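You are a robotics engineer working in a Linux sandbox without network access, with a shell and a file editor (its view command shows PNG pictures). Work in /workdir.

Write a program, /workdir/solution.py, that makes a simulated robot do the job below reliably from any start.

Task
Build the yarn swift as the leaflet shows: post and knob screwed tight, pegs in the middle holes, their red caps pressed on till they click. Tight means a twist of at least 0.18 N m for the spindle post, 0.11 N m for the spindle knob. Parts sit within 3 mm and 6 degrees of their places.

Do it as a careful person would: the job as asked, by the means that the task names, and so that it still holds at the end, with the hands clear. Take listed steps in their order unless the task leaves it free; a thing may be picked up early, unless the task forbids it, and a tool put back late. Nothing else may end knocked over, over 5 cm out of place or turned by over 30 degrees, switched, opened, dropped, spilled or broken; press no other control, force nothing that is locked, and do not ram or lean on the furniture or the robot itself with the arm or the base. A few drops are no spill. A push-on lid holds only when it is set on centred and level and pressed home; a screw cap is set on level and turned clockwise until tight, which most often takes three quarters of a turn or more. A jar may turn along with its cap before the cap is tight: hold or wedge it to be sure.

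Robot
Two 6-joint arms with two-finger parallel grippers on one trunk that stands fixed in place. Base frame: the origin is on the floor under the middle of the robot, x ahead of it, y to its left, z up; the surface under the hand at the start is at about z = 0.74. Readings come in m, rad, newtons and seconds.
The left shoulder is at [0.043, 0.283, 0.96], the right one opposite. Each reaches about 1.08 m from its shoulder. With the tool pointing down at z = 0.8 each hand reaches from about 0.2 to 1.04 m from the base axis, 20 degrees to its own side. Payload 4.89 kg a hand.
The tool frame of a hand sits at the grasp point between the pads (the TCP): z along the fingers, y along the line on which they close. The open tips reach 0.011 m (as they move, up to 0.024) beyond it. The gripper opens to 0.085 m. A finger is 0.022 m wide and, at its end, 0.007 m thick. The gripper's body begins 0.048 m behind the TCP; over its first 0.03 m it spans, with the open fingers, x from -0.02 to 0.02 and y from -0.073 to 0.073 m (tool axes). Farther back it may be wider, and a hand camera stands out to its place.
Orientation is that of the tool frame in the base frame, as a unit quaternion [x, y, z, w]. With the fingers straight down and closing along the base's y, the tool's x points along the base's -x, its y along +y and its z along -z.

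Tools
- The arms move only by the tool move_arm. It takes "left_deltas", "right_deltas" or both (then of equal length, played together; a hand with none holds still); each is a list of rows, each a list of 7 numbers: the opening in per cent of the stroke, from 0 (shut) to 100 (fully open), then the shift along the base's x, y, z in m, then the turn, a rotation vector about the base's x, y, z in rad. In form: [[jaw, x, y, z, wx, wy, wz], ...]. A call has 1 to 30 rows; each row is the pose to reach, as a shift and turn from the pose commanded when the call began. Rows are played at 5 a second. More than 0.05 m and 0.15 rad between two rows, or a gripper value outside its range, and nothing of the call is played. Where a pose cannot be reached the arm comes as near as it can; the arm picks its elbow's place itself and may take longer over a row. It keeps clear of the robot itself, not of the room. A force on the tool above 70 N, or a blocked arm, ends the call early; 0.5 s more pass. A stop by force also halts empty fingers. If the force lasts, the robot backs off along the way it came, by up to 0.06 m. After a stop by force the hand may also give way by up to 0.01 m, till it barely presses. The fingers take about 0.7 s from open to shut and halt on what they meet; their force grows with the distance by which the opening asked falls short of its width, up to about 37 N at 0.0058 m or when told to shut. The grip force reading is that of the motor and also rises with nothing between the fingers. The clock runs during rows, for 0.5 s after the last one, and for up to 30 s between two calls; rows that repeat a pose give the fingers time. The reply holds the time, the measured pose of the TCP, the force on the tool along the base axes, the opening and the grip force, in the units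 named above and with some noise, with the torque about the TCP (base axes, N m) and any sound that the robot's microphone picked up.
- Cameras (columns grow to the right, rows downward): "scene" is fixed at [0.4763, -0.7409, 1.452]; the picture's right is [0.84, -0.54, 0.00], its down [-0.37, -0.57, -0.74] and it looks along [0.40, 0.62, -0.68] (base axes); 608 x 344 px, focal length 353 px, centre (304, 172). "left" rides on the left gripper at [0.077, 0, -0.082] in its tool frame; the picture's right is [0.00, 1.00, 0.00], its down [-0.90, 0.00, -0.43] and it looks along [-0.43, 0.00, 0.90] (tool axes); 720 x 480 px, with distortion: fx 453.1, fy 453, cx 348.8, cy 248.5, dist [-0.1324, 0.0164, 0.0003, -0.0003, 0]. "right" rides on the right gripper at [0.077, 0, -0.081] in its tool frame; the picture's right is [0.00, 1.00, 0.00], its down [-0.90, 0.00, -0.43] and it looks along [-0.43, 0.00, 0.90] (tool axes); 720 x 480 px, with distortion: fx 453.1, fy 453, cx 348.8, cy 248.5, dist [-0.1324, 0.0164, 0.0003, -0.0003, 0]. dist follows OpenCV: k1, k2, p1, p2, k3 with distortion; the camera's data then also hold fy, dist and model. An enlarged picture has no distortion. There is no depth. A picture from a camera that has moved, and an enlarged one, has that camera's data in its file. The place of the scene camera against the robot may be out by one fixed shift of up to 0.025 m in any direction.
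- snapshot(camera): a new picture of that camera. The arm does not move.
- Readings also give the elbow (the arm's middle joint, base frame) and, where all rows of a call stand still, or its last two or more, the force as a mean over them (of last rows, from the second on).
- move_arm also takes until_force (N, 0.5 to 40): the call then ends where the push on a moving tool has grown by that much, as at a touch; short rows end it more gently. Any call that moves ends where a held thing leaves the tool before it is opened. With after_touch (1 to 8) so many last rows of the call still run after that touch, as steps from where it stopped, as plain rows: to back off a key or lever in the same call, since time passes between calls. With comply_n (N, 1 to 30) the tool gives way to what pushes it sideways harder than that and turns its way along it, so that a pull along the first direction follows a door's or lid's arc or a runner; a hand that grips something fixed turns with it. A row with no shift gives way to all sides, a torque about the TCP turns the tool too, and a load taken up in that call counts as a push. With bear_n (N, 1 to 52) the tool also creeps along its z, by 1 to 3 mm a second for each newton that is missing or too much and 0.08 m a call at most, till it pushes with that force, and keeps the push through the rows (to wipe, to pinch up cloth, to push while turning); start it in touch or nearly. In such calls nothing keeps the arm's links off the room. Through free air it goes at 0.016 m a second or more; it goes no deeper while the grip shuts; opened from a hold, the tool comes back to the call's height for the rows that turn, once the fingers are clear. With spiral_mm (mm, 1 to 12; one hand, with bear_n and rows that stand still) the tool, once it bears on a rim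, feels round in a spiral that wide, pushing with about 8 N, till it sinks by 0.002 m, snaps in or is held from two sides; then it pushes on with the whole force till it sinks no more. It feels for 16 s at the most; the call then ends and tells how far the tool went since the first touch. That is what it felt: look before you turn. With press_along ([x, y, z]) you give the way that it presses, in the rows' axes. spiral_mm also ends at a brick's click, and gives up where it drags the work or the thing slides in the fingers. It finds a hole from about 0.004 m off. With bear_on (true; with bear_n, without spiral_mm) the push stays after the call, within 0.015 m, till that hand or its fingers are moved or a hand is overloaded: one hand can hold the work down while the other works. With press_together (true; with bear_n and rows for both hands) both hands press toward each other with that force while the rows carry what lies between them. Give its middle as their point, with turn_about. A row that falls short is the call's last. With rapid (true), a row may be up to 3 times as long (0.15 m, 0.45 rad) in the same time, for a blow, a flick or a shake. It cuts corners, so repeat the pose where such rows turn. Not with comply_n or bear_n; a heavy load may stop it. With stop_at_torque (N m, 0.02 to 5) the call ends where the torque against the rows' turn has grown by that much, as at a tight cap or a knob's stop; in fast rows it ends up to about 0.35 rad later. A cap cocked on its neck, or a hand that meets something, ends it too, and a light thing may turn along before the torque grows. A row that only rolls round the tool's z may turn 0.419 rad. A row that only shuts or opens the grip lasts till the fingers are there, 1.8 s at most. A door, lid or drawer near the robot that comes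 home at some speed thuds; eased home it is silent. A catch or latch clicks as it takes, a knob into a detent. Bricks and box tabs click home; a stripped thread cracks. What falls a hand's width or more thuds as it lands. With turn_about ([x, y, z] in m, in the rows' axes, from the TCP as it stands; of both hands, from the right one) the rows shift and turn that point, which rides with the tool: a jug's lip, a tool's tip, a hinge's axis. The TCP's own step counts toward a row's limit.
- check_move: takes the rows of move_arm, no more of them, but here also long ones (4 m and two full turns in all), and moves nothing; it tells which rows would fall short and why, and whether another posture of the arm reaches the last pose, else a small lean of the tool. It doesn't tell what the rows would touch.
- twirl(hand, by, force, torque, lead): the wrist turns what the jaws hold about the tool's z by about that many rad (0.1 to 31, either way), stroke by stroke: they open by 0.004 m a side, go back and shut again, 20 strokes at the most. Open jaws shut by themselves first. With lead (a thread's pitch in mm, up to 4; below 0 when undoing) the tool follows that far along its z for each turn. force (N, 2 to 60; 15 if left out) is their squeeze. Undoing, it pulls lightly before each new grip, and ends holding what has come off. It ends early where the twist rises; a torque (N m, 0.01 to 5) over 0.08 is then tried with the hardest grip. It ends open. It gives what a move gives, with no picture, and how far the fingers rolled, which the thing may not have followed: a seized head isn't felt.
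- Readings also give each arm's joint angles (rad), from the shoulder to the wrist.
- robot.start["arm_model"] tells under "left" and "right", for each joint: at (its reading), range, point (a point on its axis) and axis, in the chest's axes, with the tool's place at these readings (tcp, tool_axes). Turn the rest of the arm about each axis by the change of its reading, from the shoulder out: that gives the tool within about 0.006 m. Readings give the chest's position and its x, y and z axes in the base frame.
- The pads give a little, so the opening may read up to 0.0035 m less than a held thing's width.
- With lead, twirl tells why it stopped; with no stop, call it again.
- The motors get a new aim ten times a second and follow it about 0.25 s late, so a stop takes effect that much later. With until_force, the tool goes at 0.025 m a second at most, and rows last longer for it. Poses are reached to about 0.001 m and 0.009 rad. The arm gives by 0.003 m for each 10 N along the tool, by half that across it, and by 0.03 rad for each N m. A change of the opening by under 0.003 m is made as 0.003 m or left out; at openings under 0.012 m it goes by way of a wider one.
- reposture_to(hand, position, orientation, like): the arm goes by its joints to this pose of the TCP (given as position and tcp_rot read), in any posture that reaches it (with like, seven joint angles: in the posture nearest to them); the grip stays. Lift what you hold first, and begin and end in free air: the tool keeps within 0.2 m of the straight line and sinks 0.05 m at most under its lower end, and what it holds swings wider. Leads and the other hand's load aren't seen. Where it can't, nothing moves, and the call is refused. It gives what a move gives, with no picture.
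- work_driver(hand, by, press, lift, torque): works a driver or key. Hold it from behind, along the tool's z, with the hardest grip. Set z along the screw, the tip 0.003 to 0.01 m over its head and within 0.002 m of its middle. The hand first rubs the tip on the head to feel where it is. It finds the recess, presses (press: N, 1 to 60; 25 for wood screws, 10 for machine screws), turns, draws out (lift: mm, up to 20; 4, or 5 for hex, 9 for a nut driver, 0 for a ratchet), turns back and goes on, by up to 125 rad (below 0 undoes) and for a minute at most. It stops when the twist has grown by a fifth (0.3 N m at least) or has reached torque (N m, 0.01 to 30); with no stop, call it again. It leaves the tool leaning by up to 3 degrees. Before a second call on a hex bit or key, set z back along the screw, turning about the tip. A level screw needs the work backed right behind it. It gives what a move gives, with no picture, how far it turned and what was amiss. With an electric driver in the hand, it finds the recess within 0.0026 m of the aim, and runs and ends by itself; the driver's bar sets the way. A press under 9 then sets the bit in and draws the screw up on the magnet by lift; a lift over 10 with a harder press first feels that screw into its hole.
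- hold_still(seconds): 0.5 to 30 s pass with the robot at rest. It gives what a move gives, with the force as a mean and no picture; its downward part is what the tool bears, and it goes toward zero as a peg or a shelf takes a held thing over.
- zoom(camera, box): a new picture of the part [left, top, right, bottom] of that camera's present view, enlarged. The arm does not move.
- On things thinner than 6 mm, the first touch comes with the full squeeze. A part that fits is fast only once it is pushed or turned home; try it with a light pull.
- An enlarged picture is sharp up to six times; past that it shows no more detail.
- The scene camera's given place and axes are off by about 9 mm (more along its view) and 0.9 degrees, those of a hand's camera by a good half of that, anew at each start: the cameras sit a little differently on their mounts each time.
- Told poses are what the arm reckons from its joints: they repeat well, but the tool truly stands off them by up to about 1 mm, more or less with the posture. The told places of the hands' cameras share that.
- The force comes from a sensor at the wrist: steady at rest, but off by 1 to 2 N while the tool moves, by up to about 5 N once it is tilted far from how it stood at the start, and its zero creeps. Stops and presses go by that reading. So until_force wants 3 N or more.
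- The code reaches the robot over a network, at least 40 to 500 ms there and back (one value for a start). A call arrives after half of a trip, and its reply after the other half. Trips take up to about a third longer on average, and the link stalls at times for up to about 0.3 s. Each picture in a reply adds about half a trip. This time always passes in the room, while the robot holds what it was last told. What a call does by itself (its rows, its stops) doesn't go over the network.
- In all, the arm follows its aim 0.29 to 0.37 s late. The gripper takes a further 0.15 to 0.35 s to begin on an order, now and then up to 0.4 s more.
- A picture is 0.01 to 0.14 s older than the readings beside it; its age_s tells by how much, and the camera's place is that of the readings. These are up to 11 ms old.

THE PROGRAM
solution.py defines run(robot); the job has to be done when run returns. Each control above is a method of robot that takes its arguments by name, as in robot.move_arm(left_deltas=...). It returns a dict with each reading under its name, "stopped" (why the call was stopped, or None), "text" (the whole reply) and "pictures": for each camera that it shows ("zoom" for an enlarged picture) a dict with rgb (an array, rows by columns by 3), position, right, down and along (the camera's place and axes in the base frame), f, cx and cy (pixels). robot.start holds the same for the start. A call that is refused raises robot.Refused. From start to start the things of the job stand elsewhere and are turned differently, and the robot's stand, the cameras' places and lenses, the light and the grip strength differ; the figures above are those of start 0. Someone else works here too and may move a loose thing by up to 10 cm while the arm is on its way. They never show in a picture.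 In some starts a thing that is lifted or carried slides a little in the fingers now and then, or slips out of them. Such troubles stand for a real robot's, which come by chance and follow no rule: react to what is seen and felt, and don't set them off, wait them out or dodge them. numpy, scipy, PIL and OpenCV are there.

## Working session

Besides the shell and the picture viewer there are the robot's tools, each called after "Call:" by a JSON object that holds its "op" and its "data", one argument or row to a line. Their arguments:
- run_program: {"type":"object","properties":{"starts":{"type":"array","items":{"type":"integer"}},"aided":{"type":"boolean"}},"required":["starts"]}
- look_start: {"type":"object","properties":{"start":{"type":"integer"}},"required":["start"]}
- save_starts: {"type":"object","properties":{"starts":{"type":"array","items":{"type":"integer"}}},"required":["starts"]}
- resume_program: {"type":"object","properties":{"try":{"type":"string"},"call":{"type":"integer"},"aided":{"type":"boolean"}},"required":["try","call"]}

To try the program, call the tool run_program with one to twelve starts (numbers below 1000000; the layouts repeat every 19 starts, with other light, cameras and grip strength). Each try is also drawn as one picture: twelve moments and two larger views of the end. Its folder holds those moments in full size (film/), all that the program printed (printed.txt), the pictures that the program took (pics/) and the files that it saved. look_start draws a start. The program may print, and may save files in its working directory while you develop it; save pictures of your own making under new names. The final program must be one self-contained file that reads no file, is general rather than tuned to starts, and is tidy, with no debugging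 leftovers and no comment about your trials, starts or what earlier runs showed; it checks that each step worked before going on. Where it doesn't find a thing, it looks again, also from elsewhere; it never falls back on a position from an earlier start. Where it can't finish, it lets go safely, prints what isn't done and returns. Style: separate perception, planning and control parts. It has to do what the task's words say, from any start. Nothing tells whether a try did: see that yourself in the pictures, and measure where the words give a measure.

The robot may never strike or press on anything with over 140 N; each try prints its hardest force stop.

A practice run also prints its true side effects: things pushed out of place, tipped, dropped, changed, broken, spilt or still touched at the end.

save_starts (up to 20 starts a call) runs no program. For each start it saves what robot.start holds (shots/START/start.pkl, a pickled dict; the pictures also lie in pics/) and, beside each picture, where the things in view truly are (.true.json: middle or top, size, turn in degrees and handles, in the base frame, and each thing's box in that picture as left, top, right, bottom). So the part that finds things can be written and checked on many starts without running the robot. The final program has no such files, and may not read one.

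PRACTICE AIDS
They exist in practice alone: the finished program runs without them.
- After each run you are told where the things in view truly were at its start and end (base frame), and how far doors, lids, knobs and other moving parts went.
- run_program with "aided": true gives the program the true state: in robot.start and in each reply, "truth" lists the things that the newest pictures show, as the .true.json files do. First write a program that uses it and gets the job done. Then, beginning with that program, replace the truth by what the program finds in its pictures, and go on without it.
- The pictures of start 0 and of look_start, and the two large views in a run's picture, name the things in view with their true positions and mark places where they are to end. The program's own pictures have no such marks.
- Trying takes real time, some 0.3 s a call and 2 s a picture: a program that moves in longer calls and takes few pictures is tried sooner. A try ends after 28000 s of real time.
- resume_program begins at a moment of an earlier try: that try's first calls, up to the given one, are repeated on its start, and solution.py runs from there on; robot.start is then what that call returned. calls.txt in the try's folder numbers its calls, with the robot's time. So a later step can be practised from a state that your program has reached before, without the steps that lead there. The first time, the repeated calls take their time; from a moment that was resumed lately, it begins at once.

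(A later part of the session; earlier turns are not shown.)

```bash
cd /workdir && sed -n 1,420p src/c_planning.py
```

```text
# ======================================================================================
# Planning
# ======================================================================================

TOOL_DOWN = np.diag([-1.0, 1.0, -1.0])


def tool_rotation(yaw, tilt=0.0):
    """Fingers down with the camera on the side opposite to yaw, then tilted to point toward yaw."""
    return turn(UP, yaw) @ turn((0, 1, 0), -tilt) @ TOOL_DOWN


class Arm:
    """Kinematics of one arm in its elbow-up posture.

    A posture is: heading, shoulder, elbow, the wrist's pitch and side lean, and the tool's roll.
    """
    UPPER, FOREARM, OFFSET, WRIST, TOOL = 0.425, 0.392, 0.1333, 0.0997, 0.242
    LOW = np.array([-2.0, -0.9, 0.30, -0.9, -1.15, -2.98])
    HIGH = np.array([2.0, 1.6, 2.65, 1.4, 1.15, 2.98])

    def __init__(self, side):
        self.side = side
        self.sign = 1 if side == "left" else -1
        self.shoulder = np.array([0.06, 0.42 * self.sign, 0.96])

    def bearing(self, point):
        """The heading of the arm's plane when its wrist is over a point."""
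        x, y = point[:2] - self.shoulder[:2]
        return np.arctan2(y, x) + self.sign * np.arcsin(self.OFFSET / max(np.hypot(x, y), self.OFFSET))

    def posture(self, tool, slack=0.0):
        """The posture that puts the tool at a pose, or None; slack widens the joints' limits."""
        wrist = tool[:3, 3] - self.TOOL * tool[:3, 2]
        bearing = self.bearing(wrist)
        outward, across = heading(bearing), heading(bearing + np.pi / 2)
        pitch = np.arctan2(tool[:3, 2] @ outward, -tool[2, 2])
        link = outward * np.cos(pitch) + UP * np.sin(pitch)
        reach = wrist - self.WRIST * link - self.shoulder
        far, high = reach @ outward, reach[2]
        cosine = (far ** 2 + high ** 2 - self.UPPER ** 2 - self.FOREARM ** 2) / (2 * self.UPPER * self.FOREARM)
        if abs(cosine) > 1 + 0.1 * slack:
            return None
        cosine = np.clip(cosine, -1, 1)
        elbow = np.arccos(cosine)
        shoulder = np.arctan2(far, high) - np.arctan2(self.FOREARM * np.sin(elbow), self.UPPER + self.FOREARM * cosine)
        lean = np.arcsin(np.clip(tool[:3, 2] @ across, -1, 1))
        roll = np.arctan2(link @ tool[:3, 1], -link @ tool[:3, 0])
        posture = np.array([bearing, shoulder, elbow, pitch, lean, roll])
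        return posture if ((posture > self.LOW - slack) & (posture < self.HIGH + slack)).all() else None

    def skeleton(self, posture):
        """The tool's pose, and the links as (one end, other end, radius)."""
        bearing, shoulder, elbow, pitch, lean, roll = posture
        outward, inward = heading(bearing), -self.sign * heading(bearing + np.pi / 2)
        knee = self.shoulder + self.UPPER * (outward * np.sin(shoulder) + UP * np.cos(shoulder))
        joint = knee + self.FOREARM * (outward * np.sin(shoulder + elbow) + UP * np.cos(shoulder + elbow))
        link = outward * np.cos(pitch) + UP * np.sin(pitch)
        wrist = joint + self.OFFSET * inward + self.WRIST * link
        rotation = tool_rotation(bearing, pitch) @ turn((1, 0, 0), -lean) @ turn(UP, roll)
        links = [(self.shoulder + 0.137 * inward, knee + 0.137 * inward, 0.075), (knee, joint, 0.060),
                 (joint - 0.02 * inward, joint + self.OFFSET * inward, 0.055),
                 (wrist - (self.WRIST + 0.02) * link, wrist, 0.052),
                 (wrist - 0.025 * rotation[:, 2], wrist + 0.07 * rotation[:, 2], 0.048)]
        return pose(wrist + self.TOOL * rotation[:, 2], rotation), links

    def tool(self, posture):
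        return self.skeleton(posture)[0]

    def spheres(self, posture, carried):
        """Spheres for the links and for what the tool carries, in the base frame."""
        tool, links = self.skeleton(posture)
        rows = [np.column_stack([to_world(tool, carried[:, :3]), carried[:, 3]])]
        for start, end, radius in links:
            centres = np.linspace(start, end, int(np.linalg.norm(end - start) / 0.04) + 2)
            rows.append(np.column_stack([centres, np.full(len(centres), radius)]))
        return np.vstack(rows)

    def sweep(self, start, end, step, angle):
        """Postures on the way from one to another, in steps that the tool keeps within."""
        a, middle, b = (self.tool(p) for p in (start, (start + end) / 2, end))
        length = np.linalg.norm(middle[:3, 3] - a[:3, 3]) + np.linalg.norm(b[:3, 3] - middle[:3, 3])
        change = end - start
        swing = max(np.linalg.norm([*change[3:5], change[5] - change[0]]), abs(change[5]), abs(change[0]))
        count = int(max(length / step, swing / angle)) + 1
        return np.linspace(start, end, count + 1)[1:]


@functools.lru_cache(maxsize=None)
def hand_spheres(opening):
    return np.vstack([solid.spheres() for solid in finger_solids(opening) + HAND_BODY])


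@functools.lru_cache(maxsize=None)
def part_spheres(kind):
    return np.vstack([solid.spheres() for solid in SHAPES[kind].solids])


def placed_spheres(kind, frame):
    spheres = part_spheres(kind)
    return np.column_stack([to_world(frame, spheres[:, :3]), spheres[:, 3]])


def solids_near(solids, low, high, margin):
    """Those solids that may come within a margin of the box between two corners."""
    for solid in solids:
        extent = abs(solid.frame[:3, :3]) @ solid.half + margin
        if ((solid.frame[:3, 3] + extent > low) & (solid.frame[:3, 3] - extent < high)).all():
            yield solid


def clearance(spheres, solids, enough=0.03):
    """The least gap between spheres and solids, counted up to 'enough'."""
    low, high = (spheres[:, :3] - spheres[:, 3:]).min(0), (spheres[:, :3] + spheres[:, 3:]).max(0)
    return min([enough] + [(solid.distance(spheres[:, :3]) - spheres[:, 3]).min()
                           for solid in solids_near(solids, low, high, enough)])


def share_in_sight(tool, points, solids, margin=0.0):
    """The share of some points that solids do not hide from the camera on a tool."""
    eye, seen = to_world(tool, CAMERA_PLACE), np.ones(len(points), bool)
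    for solid in solids_near(solids, np.minimum(points.min(0), eye), np.maximum(points.max(0), eye), margin):
        seen &= ~solid.hides(eye, points, margin)
    return seen.mean()


class Room:
    """What an arm has to keep clear of."""

    def __init__(self, solids, table_edge, failed=()):
        self.solids, self.table_edge, self.failed = list(solids), table_edge, failed

    def penalty(self, tool):
        """What it costs to try a pose that is much like one that has led to trouble."""
        return sum(flat_distance(tool, other) < 0.02 and np.linalg.norm(change_between(tool, other)[3:]) < 0.3
                   for other in self.failed)

    def gap(self, arm, posture, carried):
        """The least gap to things; the table counts with a bonus, as its height is known well."""
        spheres = arm.spheres(posture, carried)
        over = spheres[spheres[:, 0] + spheres[:, 3] > self.table_edge]
        above = (over[:, 2] - over[:, 3]).min(initial=np.inf) - TABLE_Z
        return clearance(spheres, self.solids) if above > 0.5 * MM else -1.0

    def gap_along(self, arm, tools, carried):
        """The least gap over some tool poses; below zero where one is out of reach."""
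        postures = [arm.posture(tool) for tool in tools]
        if any(posture is None for posture in postures) or np.ptp(postures, axis=0).max() > 1.5:
            return -1.0
        least = np.inf
        for posture in postures:
            least = min(least, self.gap(arm, posture, carried))
            if least < 0:
                break
        return least

    def open_above(self, arm, tool, carried):
        """Tell whether the tool can rise from a pose till it is above everything."""
        stops = raised(arm, arm.posture(tool), TABLE_Z + 0.23)
        return stops is not None and all(self.gap(arm, posture, carried) > 6 * MM
                                         for a, b in zip(stops, stops[1:]) for posture in arm.sweep(a, b, 0.035, 0.2))

    def route(self, arm, start, end, carried):
        """Postures to pass through from start to end, as low as things allow, or None.

        The gap asked for is less near an end that itself lies close to something.
        """
        solids = self.solids + [box((self.table_edge, -1.0, 0.6), (1.6, 1.0, TABLE_Z))]
        ends = [(arm.tool(posture)[:3, 3], clearance(arm.spheres(posture, carried), solids))
                for posture in (start, end)]

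        def free(posture, margin):
            point = arm.tool(posture)[:3, 3]
            need = min(gap - MM + 0.2 * max(np.linalg.norm(point - place) - 0.08, 0) for place, gap in ends)
            return clearance(arm.spheres(posture, carried), solids) > min(need, margin)

        hub = np.append(arm.posture(pose((0.62, 0.25 * arm.sign, 1.08), TOOL_DOWN))[:5], (start[5] + end[5]) / 2)
        heights = (0, 0.84, 0.89, 0.94, 1.0, 1.06, 1.13)
        for margin, via, height in itertools.product((12 * MM, 3 * MM), ([], [hub]), heights):
            rise, fall = raised(arm, start, height), raised(arm, end, height)
            if rise is None or fall is None:
                continue
            stops = rise + via + fall[::-1]
            if all(free(posture, margin) for a, b in zip(stops, stops[1:]) for posture in arm.sweep(a, b, 0.015, 0.07)):
                return stops
        return None


def raised(arm, posture, height):
    """Postures that lift the tool to a height, drawing it in where the reach asks for that."""
    stops, tool = [posture], arm.tool(posture)
    while tool[2, 3] < height - MM:
        tool = shifted(tool, UP * min(0.06, height - tool[2, 3]))
        for _ in range(12):
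            if arm.posture(tool, 0.03) is not None:
                break
            tool = shifted(tool, -0.01 * heading(posture[0]))
        else:
            return None
        stops.append(arm.posture(tool, 0.03))
    return stops


def link_solids(arm, posture):
    solids = []
    for start, end, radius in arm.skeleton(posture)[1]:
        rotation = Rotation.align_vectors([end - start], [UP])[0].as_matrix()
        solids.append(cylinder(radius, -radius, np.linalg.norm(end - start) + radius).placed(pose(start, rotation)))
    return solids


def arm_as_solids(arm, posture, opening):
    tool = arm.tool(posture)
    return [solid.placed(tool) for solid in finger_solids(opening) + HAND_BODY] + link_solids(arm, posture)


# --------------------------------------------------------------------------------------
# Grasps
# --------------------------------------------------------------------------------------

@dataclass
class Grasp:
    tool: np.ndarray        # the tool's pose in the frame of the held part
    width: float
    opening: float          # of the jaws while they come down
    cost: float
    tip: np.ndarray = field(default_factory=pose)       # how the part tips as leaning fingers shut on it
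    drop: float = 0.0       # from how high over its goal the part may be let go

    def at(self, frame):
        """The tool's pose to take a part that rests at a frame."""
        return frame @ self.tip @ self.tool


# Width between the pads, height of the grip's middle, and lowest height of the finger tips.
GRIPS = {"lower base": (BASE_WIDTH, 0.012, 0.003), "upper base": (BASE_WIDTH, 0.012, 0.003),
         "lower arm": (ARM_WIDTH, 0.010, 0.002), "upper arm": (ARM_WIDTH, 0.010, 0.002),
         "post": (0.028, 0.033, 0.024), "washer": (0.028, 0.0015, -0.005), "spacer": (0.036, 0.006, 0.0015),
         "knob": (0.030, 0.016, 0.008), "peg": (0.015, 0.048, 0.036), "cap": (0.024, 0.010, 0.001)}
TILTS = (0.0, 0.15, -0.15, 0.3, -0.3)
WIDE_TILTS = TILTS + (0.45, -0.45, 0.6, -0.6, 0.72)
RIGHTING_TILTS = (-0.8, -0.55, -0.3, 0.0, 0.3, 0.6, 0.7, 0.8, 0.9, 1.0)
LEANS = (0.0, 0.1, -0.1, 0.2, -0.2)
BAR_OFFSETS = (0.038, -0.038, 0.055, -0.055)
RELEASE_PLAY = 9 * MM


def pinch(point, yaw, tilt, width, lowest, off_middle=6 * MM):
    """The tool pose whose pads close on a point while their corners stay above a height."""
    rotation = tool_rotation(yaw, tilt)
    toward_corner = np.clip(0.012 * tilt, -off_middle, off_middle)
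    spare = point[2] - lowest - (FINGER_HALF_WIDTH - abs(toward_corner)) * abs(np.sin(tilt))
    depth = min(spare / np.cos(tilt), 0.014)
    return pose(point - rotation @ (toward_corner, 0, finger_reach(width) - depth), rotation)


def poke(point, rotation):
    """The tool pose whose shut finger tips rest on a point, near their lowest edge."""
    toward_corner = np.clip(-0.03 * rotation[2, 0], -6 * MM, 6 * MM)
    return pose(point - rotation @ (toward_corner, 0, finger_reach(0.0)), rotation)


def fits_hand(kind, grasp):
    solids = [solid.placed(inverse(grasp.tool)) for solid in SHAPES[kind].solids]
    return clearance(hand_spheres(round(grasp.width + RELEASE_PLAY, 3)), solids) > 3 * MM


def twins(kind, frame):
    """Poses in which a part looks the same as in the given one."""
    count = 2 if kind in BARS else 24
    return [frame @ upright(0, 0, 0, yaw) for yaw in np.arange(count) * 2 * np.pi / count]


@functools.lru_cache(maxsize=None)
def upright_grasps(kind, tilts, offsets=(0.0,), leans=(0.0,), floor=-1.0):
    """Ways to take a part that stands as it should, with the finger tips above a floor.

    An offset puts a bar's middle toward the camera; a lean tips the bar over one of its long edges.
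    """
    width, height, lowest = GRIPS[kind]
    grasps = []
    for tilt, offset, lean, play in itertools.product(tilts, offsets, leans, (0.016, RELEASE_PLAY)):
        cost = 2 * abs(tilt) + 12 * abs(offset) + 8 * abs(lean) + 0.4 * (offset < 0) + 0.3 * (play < 0.012)
        tool = pinch(np.array([offset, 0, height + 0.013 * abs(lean)]), 0, tilt, width,
                     max(lowest, floor) + 0.013 * abs(lean))
        edge = pose((0, -np.sign(lean) * width / 2, 0))
        tip = edge @ pose(rotation=turn((1, 0, 0), lean)) @ inverse(edge)
        if fits_hand(kind, Grasp(tool, width, width + play, cost)):
            grasps += [Grasp(twin @ tool, width, width + play, cost, twin @ tip @ inverse(twin))
                       for twin in twins(kind, np.eye(4))]
    return grasps


def overturned_grasps(part):
    """Ways to take a bar over whichever face is uppermost, with the fingers slanting along it."""
    quarters = round(np.arctan2(part.frame[2, 1], part.frame[2, 2]) / (np.pi / 2))
    width, height = BARS[part.kind][1:3][::-1 if quarters % 2 else 1]
    level = pose(body_middle(part.kind), turn((1, 0, 0), -quarters * np.pi / 2))
    grasps = []
    for tilt, offset, depth in itertools.product((0.6, -0.6, 0.3, -0.3), BAR_OFFSETS, (0.016, 0.011, 0.008)):
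        tool = pinch(np.array([offset, 0, (height - depth) / 2]), 0, tilt, width, height / 2 - depth)
        cost = 12 * abs(offset) - abs(tilt) - 100 * depth + 2.2
        grasps += [Grasp(twin @ tool, width, width + 0.012, cost) for twin in twins(part.kind, level)]
    return [grasp for grasp in grasps if fits_hand(part.kind, grasp)]


def toppled_grasps(part):
    """Ways to take a part that does not stand, such that the wrist can turn it further up."""
    if part.kind in BARS:
        return overturned_grasps(part)
    width, height, _ = GRIPS[part.kind]
    heights = {"post": (0.024,), "peg": (height, 0.068, 0.008)}.get(part.kind, (height,))
    askew = {"cap": (0, 0.5, -0.5, 1.0, -1.0), "knob": (0, 0.45, -0.45)}.get(part.kind, (0,))
    toward_foot = np.arctan2(-part.frame[1, 2], -part.frame[0, 2])
    yaws = toward_foot + (np.arange(6) * np.pi / 6 if part.frame[2, 2] < -0.98 else np.array(askew))
    squat = part.kind not in ("post", "peg")
    lowest, off_middle, drop = (MM, 0.0, 4 * MM) if squat else (2 * MM, 6 * MM, 0.0)
    grasps = []
    for z, yaw, tilt, flip, play in itertools.product(heights, yaws, RIGHTING_TILTS, (1, -1), (0.02, RELEASE_PLAY)):
        point = to_world(part.frame, UP * z)
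        point[2] = max(point[2], TABLE_Z + 0.013 * squat)
        tool = inverse(part.frame) @ pinch(point, yaw + np.pi * (flip < 0), flip * tilt, width, TABLE_Z + lowest, off_middle)
        cost = 0.5 * (play < 0.012) + 2 * abs(tool[2, 1]) + 40 * abs(z - heights[0])
        grasps.append(Grasp(tool, width, width + play, cost, drop=drop))
    return [grasp for grasp in grasps if fits_hand(part.kind, grasp)]


def from_above(grasps):
    """Those grasps in which the hand can stand the part upright."""
    return [grasp for grasp in grasps if grasp.tool[2, 2] < -0.55 and abs(grasp.tool[2, 1]) < 0.05]


def stands(part):
    return part.frame[2, 2] > 0.95


def table_floor(part):
    """The table's height under an upright part, with a little to spare."""
    return round(max(TABLE_Z - part.frame[2, 3] + 0.8 * MM, -5 * MM), 4)


def grasps_to_seat(part):
    """Grasps that are exact enough to put a part into the swift with."""
    if not stands(part):
        return from_above(toppled_grasps(part)) if part.kind == "peg" else []
    if part.kind == "lower base":
        return grasps_to_table(part)
    if part.kind in BARS:
        return upright_grasps(part.kind, TILTS, BAR_OFFSETS)
    return upright_grasps(part.kind, TILTS[:1] if part.kind in TWISTS else TILTS, floor=table_floor(part))


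def grasps_to_table(part):
    """Grasps that are good for carrying a part; a bar gives too little hold in the middle of an open notch."""
    if not stands(part):
        return toppled_grasps(part)
    if part.kind in BARS:
        shoulder = BARS[part.kind][3] / 2
        middle = (shoulder, -shoulder) if part.kind.startswith("lower") else (0.0,)
        return upright_grasps(part.kind, WIDE_TILTS, middle + BAR_OFFSETS, LEANS)
    return upright_grasps(part.kind, WIDE_TILTS, floor=table_floor(part))


def grasps_to_drag(part):
    end = BARS[part.kind][0] / 2 - 0.015
    return upright_grasps(part.kind, (0.0, 0.3, -0.3, 0.6, -0.6), tuple(end * np.array([0.5, 0.75, 1, -0.5, -0.75, -1])),
                          LEANS + (0.3, -0.3))


# --------------------------------------------------------------------------------------
# Picking and placing
# --------------------------------------------------------------------------------------

HOVER = 0.055
LEAST_GAP = 2.5 * MM


def posture_cost(arm, tool):
    """How awkward a pose is for an arm; infinite where it is out of reach."""
    posture = arm.posture(tool)
    if posture is None:
        return np.inf
    _, _, elbow, _, lean, roll = np.abs(posture)
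    return 0.15 * roll + 0.3 * lean + 1.5 * max(0, 0.75 - elbow) + max(0, roll - 2.6)


def hover_over(arm, tool, height):
    """The pose from which the tool comes down, drawn in a little where the reach asks for that."""
    hover = shifted(tool, UP * height)
    for _ in range(3):
        if arm.posture(hover) is None:
            hover = shifted(hover, -4 * MM * heading(arm.bearing(tool[:3, 3])))
    return hover


def drawn_back(tool):
    return shifted(tool, -0.05 * tool[:3, 2])


def viewpoint(arm, point, distance, aside=0.0, tilt=0.0, twist=np.eye(3)):
    """A pose from which the hand's camera sees a point, as upright as the arm's reach allows; or None."""
    for slant in np.arange(0, 0.8, 0.1):
        rotation = tool_rotation(arm.bearing(point), slant + tilt) @ twist
        tool = pose(point - rotation @ (0.02, aside, distance), rotation)
        if posture_cost(arm, tool) < 0.6:
            return tool
    return None


def seat_viewpoint(arm, room, over, mouth, kind, grasp):
    """A pose beside the one over a seat, from which the camera sees the seat's mouth past the fingers and their load."""
    held = [solid.placed(inverse(grasp.tool)) for solid in SHAPES[kind].solids] + finger_solids(grasp.width)
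    carried = np.vstack([hand_spheres(round(grasp.width, 3)), placed_spheres(kind, inverse(grasp.tool))])
    marks = mouth + np.array(list(itertools.product((-4 * MM, 4 * MM), repeat=3)))
    asides = [(0, y, 0) for y in (0.06, -0.06, 0.09, -0.09, 0.04, -0.04)] if kind in BARS else [(-0.03, 0, 0), (-0.015, 0, 0)]
    looks = [shifted(over, over[:3, :3] @ aside * (1, 1, 0)) for aside in asides]
    free = [look for look in looks if room.gap_along(arm, [look, over], carried) > 5 * MM]
    return max(free, key=lambda look: share_in_sight(look, marks, [solid.placed(look) for solid in held], 2 * MM), default=over)
```

```bash
cd /workdir && sed -n 420,812p src/c_planning.py
```

```text
    return max(free, key=lambda look: share_in_sight(look, marks, [solid.placed(look) for solid in held], 2 * MM), default=over)


def line_between(start, end, step, angle=0.08):
    """Poses on the straight way from one to another, with both ends."""
    change = change_between(start, end)
    count = int(max(np.linalg.norm(change[:3]) / step, np.linalg.norm(change[3:]) / angle)) + 1
    return [changed(start, change * share) for share in np.linspace(0, 1, count + 1)]


def path_cost(arm, room, tools, opening):
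    gap = room.gap_along(arm, tools, hand_spheres(round(opening, 3)))
    return 60 * max(0.0, 0.015 - gap) if gap > LEAST_GAP else np.inf


def descent_cost(arm, room, tool, opening, height, load=np.empty((0, 4))):
    """The cost of coming down to a pose and of leaving it; load gives spheres in the tool frame."""
    hover = hover_over(arm, tool, height)
    cost = path_cost(arm, room, line_between(tool, hover, 0.02), opening)
    carried = np.vstack([hand_spheres(round(opening, 3)), load])
    return cost if cost < np.inf and room.open_above(arm, hover, carried) else np.inf


def picks(arms, room, part, grasps, lifted=True):
    """The ways to take a part that are in reach, in sight and free, as cost, arm and grasp, the easiest first."""
    points = placed_spheres(part.kind, part.frame)[:, :3]
    tools = [(grasp, grasp.at(part.frame)) for grasp in grasps]
    options = [(posture_cost(arm, tool) + grasp.cost + room.penalty(tool), arm, grasp, tool)
               for arm in arms for grasp, tool in tools]
    for cost, arm, grasp, tool in sorted(options, key=lambda option: option[0]):
        if cost == np.inf:
            return
        if share_in_sight(hover_over(arm, tool, HOVER), points, room.solids) < 0.55:
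            continue
        load = placed_spheres(part.kind, inverse(grasp.tool)) if lifted else np.empty((0, 4))
        cost += descent_cost(arm, room, tool, grasp.opening, HOVER, load)
        if cost < np.inf:
            yield cost, arm, grasp


def best_goal(arm, room, grasp, goals, rise):
    """The cost and pose of the best of the goals for a part in this grasp; goals come with costs of their own."""
    options = [(posture_cost(arm, goal @ grasp.tool) + cost, goal) for goal, cost in goals]
    best = (np.inf, None)
    for cost, goal in sorted(options, key=lambda option: option[0])[:16]:
        if cost >= best[0] - 0.1:
            break
        tool = shifted(goal @ grasp.tool, UP * grasp.drop)
        cost += descent_cost(arm, room, tool, grasp.width + RELEASE_PLAY, rise)
        best = min(best, (cost, goal), key=lambda option: option[0])
    return best


@dataclass
class Move:
    """One part goes to a goal: into a seat, or without one to another place on the table."""
    part: Part
    arm: Arm
    grasp: Grasp
    goal: np.ndarray
    cost: float
    seat: Seat = None
    drag: list = None       # the part's poses on its way, where it is not lifted
    partner: "Move" = None      # what the other hand does: press at the same time, or take the part over


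def cheapest(moves):
    return min((move for move in moves if move is not None and move.cost < np.inf),
               key=lambda move: move.cost, default=None)


def plan_move(options, room, part, goals, rise, seat=None):
    """The best move that joins one of the ways to take a part with one of the goals, or None."""
    best, since = None, 0
    for cost, arm, grasp in options:
        if best is None or cost < best.cost - 0.2:
            placing, goal = best_goal(arm, room, grasp, goals, rise)
            best = cheapest([best, Move(part, arm, grasp, goal, cost + placing, seat)])
        since += best is not None
        if since > 40:
            break
    return best


# --------------------------------------------------------------------------------------
# Choosing the next move
# --------------------------------------------------------------------------------------

WALLS = [box((0.2, -1.0, 0.5), (1.6, -0.82, 2.0)), box((1.38, -1.0, 0.5), (1.6, 1.0, 2.0))]


def stretch(arm, point, reach=0.86):
    """How far a point lies beyond the arm's easy reach with the fingers down."""
    return max(0.0, np.linalg.norm(point[:2] - arm.shoulder[:2]) - reach)


def seat_spheres(seats, site):
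    return np.vstack([placed_spheres(seat.kind, site @ seat.place) for seat in seats])


@dataclass
class Planner:
    """Decides from the scene what to move next, with which arm and to where."""

    scene: Scene
    arms: list
    failed: list = field(default_factory=list)      # the tool's poses in grasps that have led to trouble
    spared: list = field(default_factory=list)      # solids in which nothing may be put down

    def room(self, without=(), more=()):
        return Room(self.scene.solids(without) + WALLS + list(more), self.scene.table_edge, self.failed)

    def seat_for(self, part):
        return next(seat for seat in self.scene.seats if seat.kind == part.kind and seat.part is None)

    def built_before(self, seat, rotor):
        """The solids of all that has yet to be built before a seat has its turn, for a pose of the swift's arms."""
        earlier = self.scene.seats[:self.scene.seats.index(seat)]
        return [solid for other in earlier if other.part is None
                for solid in Part(other.kind, (rotor if other.turns else self.scene.base) @ other.place).solids()]

    def choose_site(self):
        """The pose of the swift: in easy reach, clear of what is fixed, with few parts in the way."""
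        scene = self.scene
        bars = [seat for seat in scene.seats if seat.kind in BARS]
        movable = [part for part in scene.in_state("loose") if part.kind not in ("washer", "peg")]
        fixed = scene.solids(movable)
        peg_arm = min(self.arms, key=lambda arm: np.linalg.norm(arm.shoulder - scene.one("rack").frame[:3, 3]))
        best = (np.inf, None)
        for x, y, yaw in itertools.product(np.arange(0.11, 0.2, 0.015) + scene.table_edge, np.arange(-0.12, 0.11, 0.02),
                                           np.radians([30, 45, 60, 120, 135, 150])):
            site = upright(x, y, yaw=yaw)
            foot = seat_spheres(bars[:2], site)
            cost = 12 * sum(stretch(arm, site[:3, 3]) for arm in self.arms)
            holes = sorted(to_world(site, HOLE_PLACES), key=lambda hole: -hole[1])
            cost += 12 * max(stretch(peg_arm, hole) for hole in holes)
            cost += 12 * max(stretch(arm, hole, 0.84) for arm, hole in zip(np.repeat(self.arms, 2), holes))
            if cost < best[0] and foot[:, 0].min() > scene.table_edge + 0.01:
                cost += 40 * (0.07 - clearance(seat_spheres(bars, site), fixed, 0.07))
                cost += 0.25 * sum(clearance(foot, part.solids()) < 0.025
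                                   for part in movable if part.kind != "lower base")
                best = min(best, (cost, site), key=lambda option: option[0])
        return best[1]

    def to_seat(self, part, seat, options=None, room=None):
        """The best way to put a part into a seat, or None; options are the ways to take it."""
        room = room or self.room([part])
        options = options or picks(self.arms, room, part, grasps_to_seat(part))
        place = shifted(self.scene.place_of(seat), UP * (8 * MM if part.kind == "washer" else 0))
        goals = [(twin, flat_distance(part.frame, place)) for twin in twins(part.kind, place)]
        return plan_move(options, room, part, goals, seat.entry + 0.02, seat)

    def handy_at(self, part, frame):
        """Tell whether a part could go from this pose into its seat when its turn comes."""
        seat, there = self.seat_for(part), Part(part.kind, frame)
        room = self.room([part], self.built_before(seat, self.scene.rotor))
        if not stands(there):
            return any(picks(self.arms, room, there, from_above(toppled_grasps(there))))
        return any(self.to_seat(there, seat, [option], room)
                   for option in itertools.islice(picks(self.arms, room, there, grasps_to_seat(there)), 40))

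    def keep_off(self, part):
        """What a part that is put by has to keep away from: the other things and the swift's ground."""
        site = self.scene.base
        ground = [box((-ARM_LENGTH / 2, -BASE_WIDTH / 2, 0), (ARM_LENGTH / 2, BASE_WIDTH / 2, 0.1))
                  .placed(site @ upright(0, 0, 0, yaw)) for yaw in (0, np.pi / 2)]
        return self.scene.solids([part]) + ground + self.spared

    def free_spots(self, part, poses_at):
        """Poses to put a part by in, with their costs, the best first; poses_at gives those for an x and y."""
        solids, edge = self.keep_off(part), self.scene.table_edge
        spots = []
        for x, y in itertools.product(np.arange(edge + 0.04, 0.96, 0.03), np.arange(-0.66, 0.7, 0.03)):
            reach = min(stretch(arm, np.array([x, y])) for arm in self.arms)
            for frame in poses_at(x, y) if reach < 0.02 else []:
                spheres = placed_spheres(part.kind, frame)
                margin = spheres[:, 0].min() - edge
                gap = clearance(spheres, solids, 0.06) if margin > 0.015 else 0
                if gap > 0.02:
                    distance = np.linalg.norm((x, y) - part.frame[:2, 3])
                    spots.append((frame, 2 * distance + 30 * reach + 25 * (0.06 - gap) + 8 * max(0, 0.07 - margin)))
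        return sorted(spots, key=lambda spot: spot[1])

    def to_spot(self, part, options, spots):
        """The best way to lift a part to one of some spots from which it can be taken further, or None."""
        handy = (spot for spot in spots[:150] if self.handy_at(part, spot[0]))
        while some := list(itertools.islice(handy, 6)):
            goals = [(twin, cost) for frame, cost in some for twin in twins(part.kind, frame)]
            if move := plan_move(options, self.room([part]), part, goals, HOVER):
                return move
        return None

    def put_by(self, part, options=None):
        """The best way to lift a part to a handier place, or None; one that cannot be stood up is laid on its side."""
        def standing(x, y):
            return [upright(x, y, yaw=yaw) for yaw in (np.arange(6) * np.pi / 6 if part.kind in BARS else [0.0])]

        def on_its_side(x, y):
            return [resting(part.kind, x, y, yaw, np.pi / 2) for yaw in np.arange(8) * np.pi / 4]

        def ways(grasps):
            return options or list(itertools.islice(picks(self.arms, self.room([part]), part, grasps), 60))

        move, grasps = None, grasps_to_table(part)
        if righting := ways(from_above(grasps)):
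            holes = [(hole, 0.0) for hole in rack_seats(self.scene.one("rack").frame) if not self.scene.occupied(hole)]
            move = self.to_spot(part, righting, holes if part.kind == "peg" else self.free_spots(part, standing))
        if move is None and not stands(part) and part.kind not in BARS and (turning := ways(grasps)):
            move = self.to_spot(part, turning, self.free_spots(part, on_its_side))
        return move

    def put_back(self, arm, part, grasp):
        """A way to get a held part out of the hand: to where it came from, or to some free place; or None."""
        options, goals = [(0.0, arm, grasp)], [(twin, 0.0) for twin in twins(part.kind, part.origin)]
        return plan_move(options, self.room(), part, goals, HOVER) or self.put_by(part, options)

    def drag(self, part):
        """The shortest way to pull a bar over the table to a handier place, or None."""
        room, solids = self.room([part]), self.keep_off(part)
        options = list(itertools.islice(picks(self.arms, room, part, grasps_to_drag(part), lifted=False), 12))
        least = min(0.008, clearance(placed_spheres(part.kind, part.frame), room.solids) - MM)
        shifts = itertools.product((0.04, 0.07, 0.11, 0.16, 0.22), (0, 0.25, -0.25, 0.5, -0.5), np.arange(12) * np.pi / 6)
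        for length, yaw, direction in sorted(shifts, key=lambda shift: shift[0] + 0.15 * abs(shift[1])) if options else []:
            goal = shifted(part.frame @ upright(0, 0, 0, yaw), length * heading(direction))
            way, spheres = line_between(part.frame, goal, 0.015, 0.06), placed_spheres(part.kind, goal)
            if (spheres[:, 0].min() < self.scene.table_edge - 0.02 or clearance(spheres, solids) < 0.025
                    or any(clearance(placed_spheres(part.kind, frame), room.solids) < least for frame in way)
                    or not self.handy_at(part, goal)):
                continue
            for cost, arm, grasp in options:
                tools = drag_tools(grasp, way)
                if (path_cost(arm, room, tools, grasp.width)
                        + descent_cost(arm, room, tools[-1], grasp.width + RELEASE_PLAY, HOVER) < np.inf):
                    return Move(part, arm, grasp, goal, cost, drag=way)
        return None

    def ways_to_take_over(self, part, giver, grasp):
        """Poses in which one hand can hold a bar up for the other, each with the other's arm and grasp."""
        taker = next(arm for arm in self.arms if arm is not giver)
        held_up = [pose((x, 0, 1.1), turn(UP, yaw) @ turn((0, 1, 0), pitch)) for x in (0.55, 0.65)
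                   for yaw in np.arange(12) * np.pi / 6 for pitch in (1.2, -1.2, np.pi / 2, -np.pi / 2, 1.95, -1.95)]
        options = [(posture_cost(giver, frame @ grasp.tool), frame) for frame in held_up]
        options = [(cost + posture_cost(taker, frame @ second.tool) + second.cost, frame, second)
                   for cost, frame in options if cost < 1.2
                   for second in upright_grasps(part.kind, (0.6, -0.6), BAR_OFFSETS)[::-1] if second.opening > second.width + 0.012]
        for cost, frame, second in sorted((option for option in options if option[0] < np.inf), key=lambda option: option[0]):
            giving, taking = frame @ grasp.tool, frame @ second.tool
            room, bar = self.room([part]), placed_spheres(part.kind, frame)
            if clearance(bar, room.solids) < 0.02 or path_cost(giver, room, [giving, drawn_back(giving)], grasp.opening) > 0:
                continue
            bodies = [arm_as_solids(giver, giver.posture(tool), grasp.opening) for tool in (giving, drawn_back(giving))]
            if (path_cost(taker, self.room([part], sum(bodies, [])), [taking, drawn_back(taking)], second.opening) == 0
                    and clearance(bar, link_solids(giver, giver.posture(giving)) + link_solids(taker, taker.posture(taking))) > 0.015):
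                yield frame, taker, second

    def hand_over(self, part):
        """The way to turn an overturned bar up by passing it from hand to hand, or None."""
        for cost, arm, grasp in itertools.islice(picks(self.arms, self.room([part]), part, toppled_grasps(part)), 30):
            for frame, taker, second in itertools.islice(self.ways_to_take_over(part, arm, grasp), 2):
                if partner := self.put_by(part, [(0.0, taker, second)]):
                    return Move(part, arm, grasp, frame, cost, partner=partner)
        return None

    def shift(self, part):
        if part.kind not in BARS:
            return self.put_by(part)
        if part.frame[2, 2] < 0.7:
            return self.hand_over(part)
        return self.put_by(part) or (self.drag(part) if stands(part) else None)

    def arms_at(self, rotor):
        """The solids of all that turns on the spindle, for a pose of the swift's arms."""
        return [solid for seat in self.scene.built(True) for solid in Part(seat.kind, rotor @ seat.place).solids()]

    def spin(self, angle):
        """A way to nudge the swift's arms round with open fingers astride one of them, or None."""
        seats = self.scene.built(True)
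        parts = [seat.part for seat in seats]
        rotors = turns_of(self.scene.rotor, 0, angle)
        around = self.scene.solids(self.scene.in_state("built"))
        if any(clearance(seat_spheres(seats, rotor), around) < 5 * MM for rotor in rotors[1:]):
            return None
        after = self.room(parts, self.arms_at(rotors[-1]))
        for radius, seat in itertools.product((0.185, 0.075), seats[:2]):
            grasps = upright_grasps(seat.kind, TILTS, (radius, -radius))
            for cost, arm, grasp in picks(self.arms, self.room([seat.part]), seat.part, grasps, lifted=False):
                beyond = angle + np.sign(angle) * (grasp.opening - grasp.width) / 2 / (radius + FINGER_HALF_WIDTH)
                way = [rotor @ seat.place for rotor in turns_of(self.scene.rotor, 0, beyond) + rotors[-1:]]
                tools = drag_tools(grasp, way)
                if (path_cost(arm, self.room(parts), tools, grasp.opening)
                        + descent_cost(arm, after, tools[-1], grasp.opening, HOVER) < np.inf):
                    return Move(seat.part, arm, grasp, way[-1], cost, seat, way)
        return None

    def align_arms(self, allowed):
        """The move that turns the swift's arms back over its foot, or None."""
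        askew = wrap(yaw_of(self.scene.rotor) - yaw_of(self.scene.base), np.pi)
        return self.spin(np.clip(-askew, -0.8, 0.8)) if abs(askew) > allowed else None

    def covered(self, part, rotor):
        """Tell whether the swift would keep the hands from a part when its turn comes, with its arms at a pose."""
        coming = self.built_before(self.seat_for(part), rotor)
        room = self.room([part] + [seat.part for seat in self.scene.built(True)], coming + self.arms_at(rotor))
        return not any(picks(self.arms, room, part, grasps_to_table(part)))

    def free_up(self, part):
        """A move that makes a part handier: of the part itself, or else of what hems it in."""
        if move := self.shift(part):
            return move
        for angle in (0.4, -0.4, 0.75, -0.75) if self.scene.built(True) else ():
            if not self.covered(part, self.scene.rotor @ upright(0, 0, 0, angle)) and (move := self.spin(angle)):
                return move
        spheres = placed_spheres(part.kind, part.frame)
        gaps = [(clearance(spheres, other.solids(), 0.1), other) for other in self.scene.in_state("loose")
                if other is not part and other.kind not in ("peg", "washer")]
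        for gap, other in sorted(gaps, key=lambda pair: pair[0]):
            spared = [solid.grown(gap) for solid in part.solids()]
            if gap < 0.1 and (move := replace(self, spared=spared).shift(other)):
                return move
        raise Trouble(f"there is no way to take the {part.kind}")

    def clear_ground(self, seat):
        """A move that has to come before a seat is filled, or None.

        The foot needs its ground, the arms must not cover what is still needed, and they have to
        stand over the foot so that it bears the push on the caps.
        """
        scene = self.scene
        loose = [part for part in scene.in_state("loose") if part.kind != seat.kind or part.kind not in BARS]
        if seat in scene.seats[:2]:
            foot = seat_spheres([other for other in scene.seats[:2] if other.part is None], scene.base)
            for part in loose:
                if clearance(foot, part.solids()) < 0.02:
                    return self.free_up(part)
        askew = wrap(yaw_of(scene.rotor) - yaw_of(scene.base), np.pi)
        if seat.kind == "lower arm" or abs(askew) > 0.2:
            for part in loose:
                if part.kind not in BARS and self.covered(part, scene.base) and (move := self.shift(part)):
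                    return move
        if seat.kind not in ("peg", "cap"):
            return None
        return self.align_arms(0.2 if any(other.kind == "peg" for other in scene.built(True)) else 0.045)

    def ways_to(self, seat, arms, obstacles=()):
        """Moves that bring a hand to the part that sits in a seat, the easiest first."""
        room = self.room([seat.part], obstacles)
        for cost, arm, grasp in picks(arms, room, seat.part, grasps_to_seat(seat.part), lifted=False):
            yield Move(seat.part, arm, grasp, seat.part.frame, cost, seat)

    def pressing(self, seat):
        """The move that presses a cap and the opposite one with both hands, which keeps the arms level; or None."""
        opposite = max(self.scene.steps[-1], key=lambda other: flat_distance(other.place, seat.place))
        left, right = sorted((seat, opposite), key=lambda one: -one.part.frame[1, 3])
        for move in itertools.islice(self.ways_to(left, self.arms[:1]), 20):
            tool = move.grasp.at(left.part.frame)
            taken = [solid.grown(0.025) for stop in (tool, hover_over(move.arm, tool, HOVER))
                     for solid in arm_as_solids(move.arm, move.arm.posture(stop), move.grasp.opening)]
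            if partner := next(self.ways_to(right, self.arms[1:], taken), None):
                return replace(move, partner=partner)
        return None

    def fastening(self, seat):
        """The move that screws down or presses home what already sits in a seat."""
        if move := (seat.kind == "cap" and self.pressing(seat)) or next(self.ways_to(seat, self.arms), None):
            return move
        raise Trouble(f"there is no way to get at the {seat.kind}")

    def next_move(self):
        """The move that takes the job on, or None when it is done."""
        unfinished = self.scene.open_seats()
        if not unfinished:
            return self.align_arms(0.075)
        seats = [seat for seat in unfinished if seat.part is None]
        if not seats:
            return self.fastening(unfinished[0])
        parts = [part for part in self.scene.all_of(seats[0].kind) if part.state == "loose"]
        if not parts:
            raise Trouble(f"a {seats[0].kind} is missing")
        return (self.clear_ground(seats[0]) or cheapest(self.to_seat(part, seat) for part in parts for seat in seats)
                or self.free_up(parts[0]))


def turns_of(frame, start, end):
    """A frame turned about its own z from one angle to another, in small steps."""
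    return [frame @ upright(0, 0, 0, yaw) for yaw in np.linspace(start, end, int(abs(end - start) / 0.04) + 2)]


def drag_tools(grasp, way):
    """The tool's poses that take a bar along a way over the table; a lean is given up bit by bit."""
    tip = change_between(np.eye(4), grasp.tip)
    return [frame @ changed(np.eye(4), tip * share) @ grasp.tool for frame, share in zip(way, np.linspace(1, 0, len(way)))]
```

```bash
cd /workdir && cat src/d_control.py
```

```text
# ======================================================================================
# Control
# ======================================================================================

ROLL_RANGE = 2.8
THREAD_PITCH = 1 * MM
SQUEEZE = 8 * MM


class Link:
    """The way to the robot; it keeps what the microphone picks up."""

    def __init__(self, robot):
        self.robot, self.sounds = robot, ""

    def call(self, control, **arguments):
        try:
            reply = getattr(self.robot, control)(**arguments)
        except self.robot.Refused as refusal:
            raise Trouble(f"a call was refused: {refusal}") from refusal
        self.sounds += reply.get("heard") or ""
        return reply


class Hand:
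    """One arm with its gripper and camera."""

    def __init__(self, link, side):
        self.link, self.side, self.arm = link, side, Arm(side)
        self.mount = np.zeros(6)
        self.load, self.grasp = None, None
        self.in_free_air = True
        self.read(link.robot.start)
        self.opening = min(self.width, JAW_STROKE)
        self.forget_aim()
        self.first_picture, self.first_tool = link.robot.start["pictures"][side], self.tool

    # Readings

    def read(self, reply):
        self.tool = pose(reply[self.side + "_position"], Rotation.from_quat(reply[self.side + "_tcp_rot"]).as_matrix())
        self.force = np.array(reply[self.side + "_contact_force"])
        self.torque = np.array(reply[self.side + "_wrist_torque"])
        self.width = reply[self.side + "_width"]
        if self.load is not None:
            self.load.frame = self.tool @ inverse(self.grasp.tool)

    def forget_aim(self):
        """Rows count from the commanded pose; where a call has moved that, take the measured one."""
        self.aim, self.aim_readings = self.tool.copy(), 1

    def refine_aim(self):
        """After a move through free air the measured pose tells a little more of the commanded one."""
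        self.aim_readings = min(self.aim_readings + 1, 10)
        error = change_between(self.aim, self.tool)
        far_off = np.linalg.norm(error[:3]) > 3 * MM or np.linalg.norm(error[3:]) > 0.03
        self.aim = changed(self.aim, error / (1 if far_off else self.aim_readings))

    @property
    def posture(self):
        posture = self.arm.posture(self.tool, 0.6)
        if posture is None:
            raise Trouble(f"the {self.side} arm is in an unknown posture")
        return posture

    @property
    def pads(self):
        """The point between the pads, near their tips."""
        return to_world(self.tool, (0, 0, finger_reach(self.width) - 0.01))

    def carried(self):
        """Spheres for the gripper and its load, in the tool frame."""
        spheres = [hand_spheres(round(self.width, 3))]
        if self.load is not None:
            spheres.append(placed_spheres(self.load.kind, inverse(self.grasp.tool)))
        return np.vstack(spheres)

    # Pictures

    def view_of(self, picture):
        return View(picture, self.mount, [solid.placed(self.tool) for solid in finger_solids(self.width)])

    def snapshot(self):
        return self.view_of(self.link.call("snapshot", camera=self.side)["pictures"][self.side])

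    def close_up(self, point, radius):
        """An enlarged picture of a ball about a point."""
        lens = View(self.first_picture, self.mount)
        local = to_world(self.first_tool, to_local(self.tool, point))
        half = np.clip(radius * lens.pixels_per_metre(local), lens.size[1] / 12, lens.size[1] / 2 - 1)
        half = half * lens.size / lens.size[1]
        middle = np.clip(lens.project(local), half, lens.size - half)
        corners = np.rint(np.concatenate([middle - half, middle + half])).astype(int).tolist()
        return self.view_of(self.link.call("zoom", camera=self.side, box=corners)["pictures"]["zoom"])

    def views_of(self, part):
        """Close pictures of a part; a long one is taken end by end."""
        solids = SHAPES[part.kind].solids
        heights = [solid.frame[2, 3] + side * solid.half[2] for solid in solids for side in (-1, 1)]
        low, high = min(heights), max(heights)
        if high - low > 0.06:
            return [self.close_up(to_world(part.frame, (0, 0, z)), 0.028) for z in (low + 0.015, high - 0.01)]
        views = [self.close_up(to_world(part.frame, (0, 0, (low + high) / 2)), 0.033)]
        return views + [self.snapshot()] if part.kind in BARS else views

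    # Moves

    def play(self, tools, **options):
        """Move through tool poses in one call; tell why it stopped early, if it did."""
        return self.arrive(self.link.call("move_arm", **self.rows(tools), **options), tools, "bear_n" in options)

    def rows(self, tools):
        jaw = float(np.clip(100 * self.opening / JAW_STROKE, 0, 100))
        return {self.side + "_deltas": [[jaw, *change_between(self.aim, tool).tolist()] for tool in tools]}

    def arrive(self, reply, tools, crept=False):
        """Take in how a move through tool poses has ended."""
        self.read(reply)
        if reply["stopped"] and "on the row's line" in reply["stopped"]:
            line = tools[-1][:3, 3] - self.aim[:3, 3]
            self.aim = shifted(self.aim, line * ((self.tool[:3, 3] - self.aim[:3, 3]) @ line) / (line @ line + 1e-12))
        elif reply["stopped"] or crept:
            self.forget_aim()
        else:
            self.aim = tools[-1].copy()
        if self.load is not None and self.width < self.grasp.width - 5 * MM:
            part, self.load = self.load, None
            part.state = "lost"
            raise Trouble(f"the {part.kind} left the {self.side} hand")
        return reply["stopped"]

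    def follow(self, stops):
        """Go through postures in free air, starting and ending gently."""
        self.in_free_air = True
        step, angle = (0.02, 0.08) if self.load is not None else (0.036, 0.125)
        way = stops[:1] + [posture for a, b in zip(stops, stops[1:]) for posture in self.arm.sweep(a, b, step, angle)]
        way = [(way[0] + way[1]) / 2, *way[1:-1], (way[-2] + way[-1]) / 2, way[-1], way[-1]]
        for first in range(0, len(way), 20):
            if stopped := self.play([self.arm.tool(posture) for posture in way[first:first + 20]]):
                raise Trouble(f"the {self.side} arm was stopped: {stopped}")
        self.refine_aim()

    def slide(self, goal, step=0.012, **options):
        """Go to a pose in a straight line; tell why the move stopped early, if it did."""
        self.in_free_air = False
        step = max(step, np.linalg.norm(goal[:3, 3] - self.aim[:3, 3]) / 28)
        return self.play(line_between(self.aim, goal, step)[1:] + [goal], **options)

    def rise(self, height=HOVER, step=0.012):
        """Go up by a height, or by as much of it as the arm reaches."""
        tools = [hover_over(self.arm, self.aim, height * share) for share in (1, 0.75, 0.5, 0.25)]
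        self.slide(next((tool for tool in tools if self.arm.posture(tool, 0.1) is not None), self.aim), step)

    def back_off(self):
        """Leave the work straight upward."""
        if not self.in_free_air:
            self.rise(step=3 * MM)
            self.in_free_air = True

    def withdraw(self, opening):
        """Open the fingers and draw them back along themselves."""
        self.set_jaws(opening)
        self.slide(drawn_back(self.aim), 6 * MM)
        self.in_free_air = True

    def lower(self, goal, start, end):
        """Bring the load down from one height over a pose to another, or till it touches; tell the height reached."""
        self.slide(shifted(goal @ self.grasp.tool, UP * start))
        self.slide(shifted(goal @ self.grasp.tool, UP * end), 2 * MM, until_force=4)
        note(" lowered", (self.load.frame - goal)[:3, 3] * 1000, self.force, self.torque)
        return self.load.frame[2, 3] - goal[2, 3]

    def feel_for_hole(self, goal):
        """Circle with a light push till the load sinks; tell its height over a pose."""
        self.play([self.aim] * 5, bear_n=8, spiral_mm=3)
        note(" SPIRAL", (self.load.frame - goal)[:3, 3] * 1000, self.force, self.torque)
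        return self.load.frame[2, 3] - goal[2, 3]

    # The grip

    def set_jaws(self, opening):
        self.opening = opening
        self.play([self.aim] * 2)

    def grip(self, width):
        """Shut the fingers hard; tell whether they found this width."""
        self.set_jaws(width - SQUEEZE)
        return -4 * MM < self.width - width < 2 * MM

    def take_on(self, part, grasp):
        """Count a gripped part as the load; the pads have drawn it to their middle and set it square."""
        pads = to_local(self.tool, self.pads)
        change = inverse(self.tool) @ grasp.at(part.frame)
        rotation = turn((0, 1, 0), np.arctan2(change[0, 2], change[2, 2]))
        between_pads = pose(to_world(change, pads) * (1, 0, 1) - rotation @ pads, rotation)
        self.load, self.grasp = part, grasp
        part.origin, part.state = part.frame, "held"
        self.hold_at(self.tool @ between_pads @ inverse(grasp.tool))

    def hold_at(self, frame):
        self.load.frame, self.grasp = frame, replace(self.grasp, tool=inverse(frame) @ self.tool)

    def let_go(self, frame):
        """Leave the load at a pose and open the fingers."""
        part, self.load = self.load, None
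        part.settle(frame)
        self.set_jaws(self.grasp.width + RELEASE_PLAY)

    # Screwing

    def roll_to(self, roll, step, **options):
        """Turn about the tool's own axis; tell why the turn stopped early, if it did."""
        angle = roll - self.posture[5]
        angles = np.linspace(0, angle, min(int(abs(angle) / step) + 2, 30))[1:]
        return self.play([self.aim @ upright(0, 0, 0, a) for a in (*angles, angle)], **options)

    def regrip(self, point, roll):
        """Open, turn the wrist to a roll and shut again with the tool at a point; tell the idle wrist's twist."""
        self.set_jaws(self.grasp.width + 0.01)
        self.slide(shifted(self.aim, UP * 8 * MM))
        self.forget_aim()
        self.roll_to(roll, 0.4)
        self.refine_aim()
        self.slide(pose(point, self.aim[:3, :3]))
        idle = self.torque[2]
        if not self.grip(self.grasp.width):
            raise Trouble("what is being screwed has left the fingers")
        return idle

    def tighten(self, twist, idle):
        """Push down and turn on in small steps until a twist is felt twice; tell the second greatest one."""
        felt = [0.0, 0.0]
        self.slide(shifted(self.aim, -UP * 6 * MM), 2 * MM)
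        while len(felt) < 22 and sorted(felt)[-2] < twist and max(felt) < 1.4 * twist:
            self.play([self.aim @ upright(0, 0, 0, 0.04)] * 3)
            felt.append(self.torque[2] - idle)
            note(" tighten", self.posture[5], felt[-1], self.force, self.tool[2, 3] * 1000)
        self.slide(shifted(self.aim, UP * 5 * MM), 2 * MM)
        return max(sorted(felt)[-2], max(felt) / 1.4)

    def screw(self, run, twist):
        """Screw down what the fingers hold, by about a run, until it resists with more than a twist.

        The push during each stroke pins the work to the table.
        """
        start, travel = self.tool[:3, 3], 0.0
        while travel < run + 3 * MM:
            roll = self.posture[5]
            resists = self.roll_to(ROLL_RANGE, 0.2, bear_n=8, stop_at_torque=0.08)
            travel += (self.posture[5] - roll) / (2 * np.pi) * THREAD_PITCH
            note(" stroke", bool(resists), travel * 1000, (self.tool[:3, 3] - start) * 1000, self.force, self.torque)
            if resists:
                if self.tighten(1.4 * twist, self.regrip(start - UP * travel, -1.0)) > 1.2 * twist:
                    return
                travel += 0.13 * THREAD_PITCH
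            self.regrip(start - UP * travel, -ROLL_RANGE)
        raise Trouble("the thread does not come tight")


def slide_together(hands, goals, step):
    """Take hands to their goals in straight lines, in step with each other."""
    changes = [change_between(hand.aim, goal) for hand, goal in zip(hands, goals)]
    count = min(int(max(np.linalg.norm(change[:3]) for change in changes) / step) + 1, 28)
    shares = [*np.arange(1, count + 1) / count, 1.0]
    ways = [[changed(hand.aim, change * share) for share in shares] for hand, change in zip(hands, changes)]
    rows = {name: deltas for hand, way in zip(hands, ways) for name, deltas in hand.rows(way).items()}
    reply = hands[0].link.call("move_arm", **rows)
    for hand, way in zip(hands, ways):
        hand.in_free_air = False
        hand.arrive(reply, way)


def press_till_snaps(hands, tops, count, most):
    """Push down from the poses of first touch until so many snaps are heard or a force is reached, then ease off.

    Tells how many snaps were heard.
    """
    def go_to(height, step):
        slide_together(hands, [shifted(top, UP * height) for top in tops], step)

    go_to(4 * MM, 4 * MM)
    link, idle = hands[0].link, [hand.force[2] for hand in hands]
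    earlier = link.sounds.count("snap")
    for height in np.arange(1, -30, -1.5) * MM:
        go_to(height, 2 * MM)
        force = max(hand.force[2] - zero for hand, zero in zip(hands, idle))
        sunk = max(top[2, 3] - hand.tool[2, 3] for hand, top in zip(hands, tops))
        note(" press", height * 1000, np.array([[hand.force[2] - zero, (hand.tool - top)[2, 3] * 1000] for hand, zero, top in zip(hands, idle, tops)]).ravel())
        if link.sounds.count("snap") >= earlier + count or force > most or sunk > 0.018:
            break
    go_to(8 * MM, 1.5 * MM)
    return link.sounds.count("snap") - earlier
```

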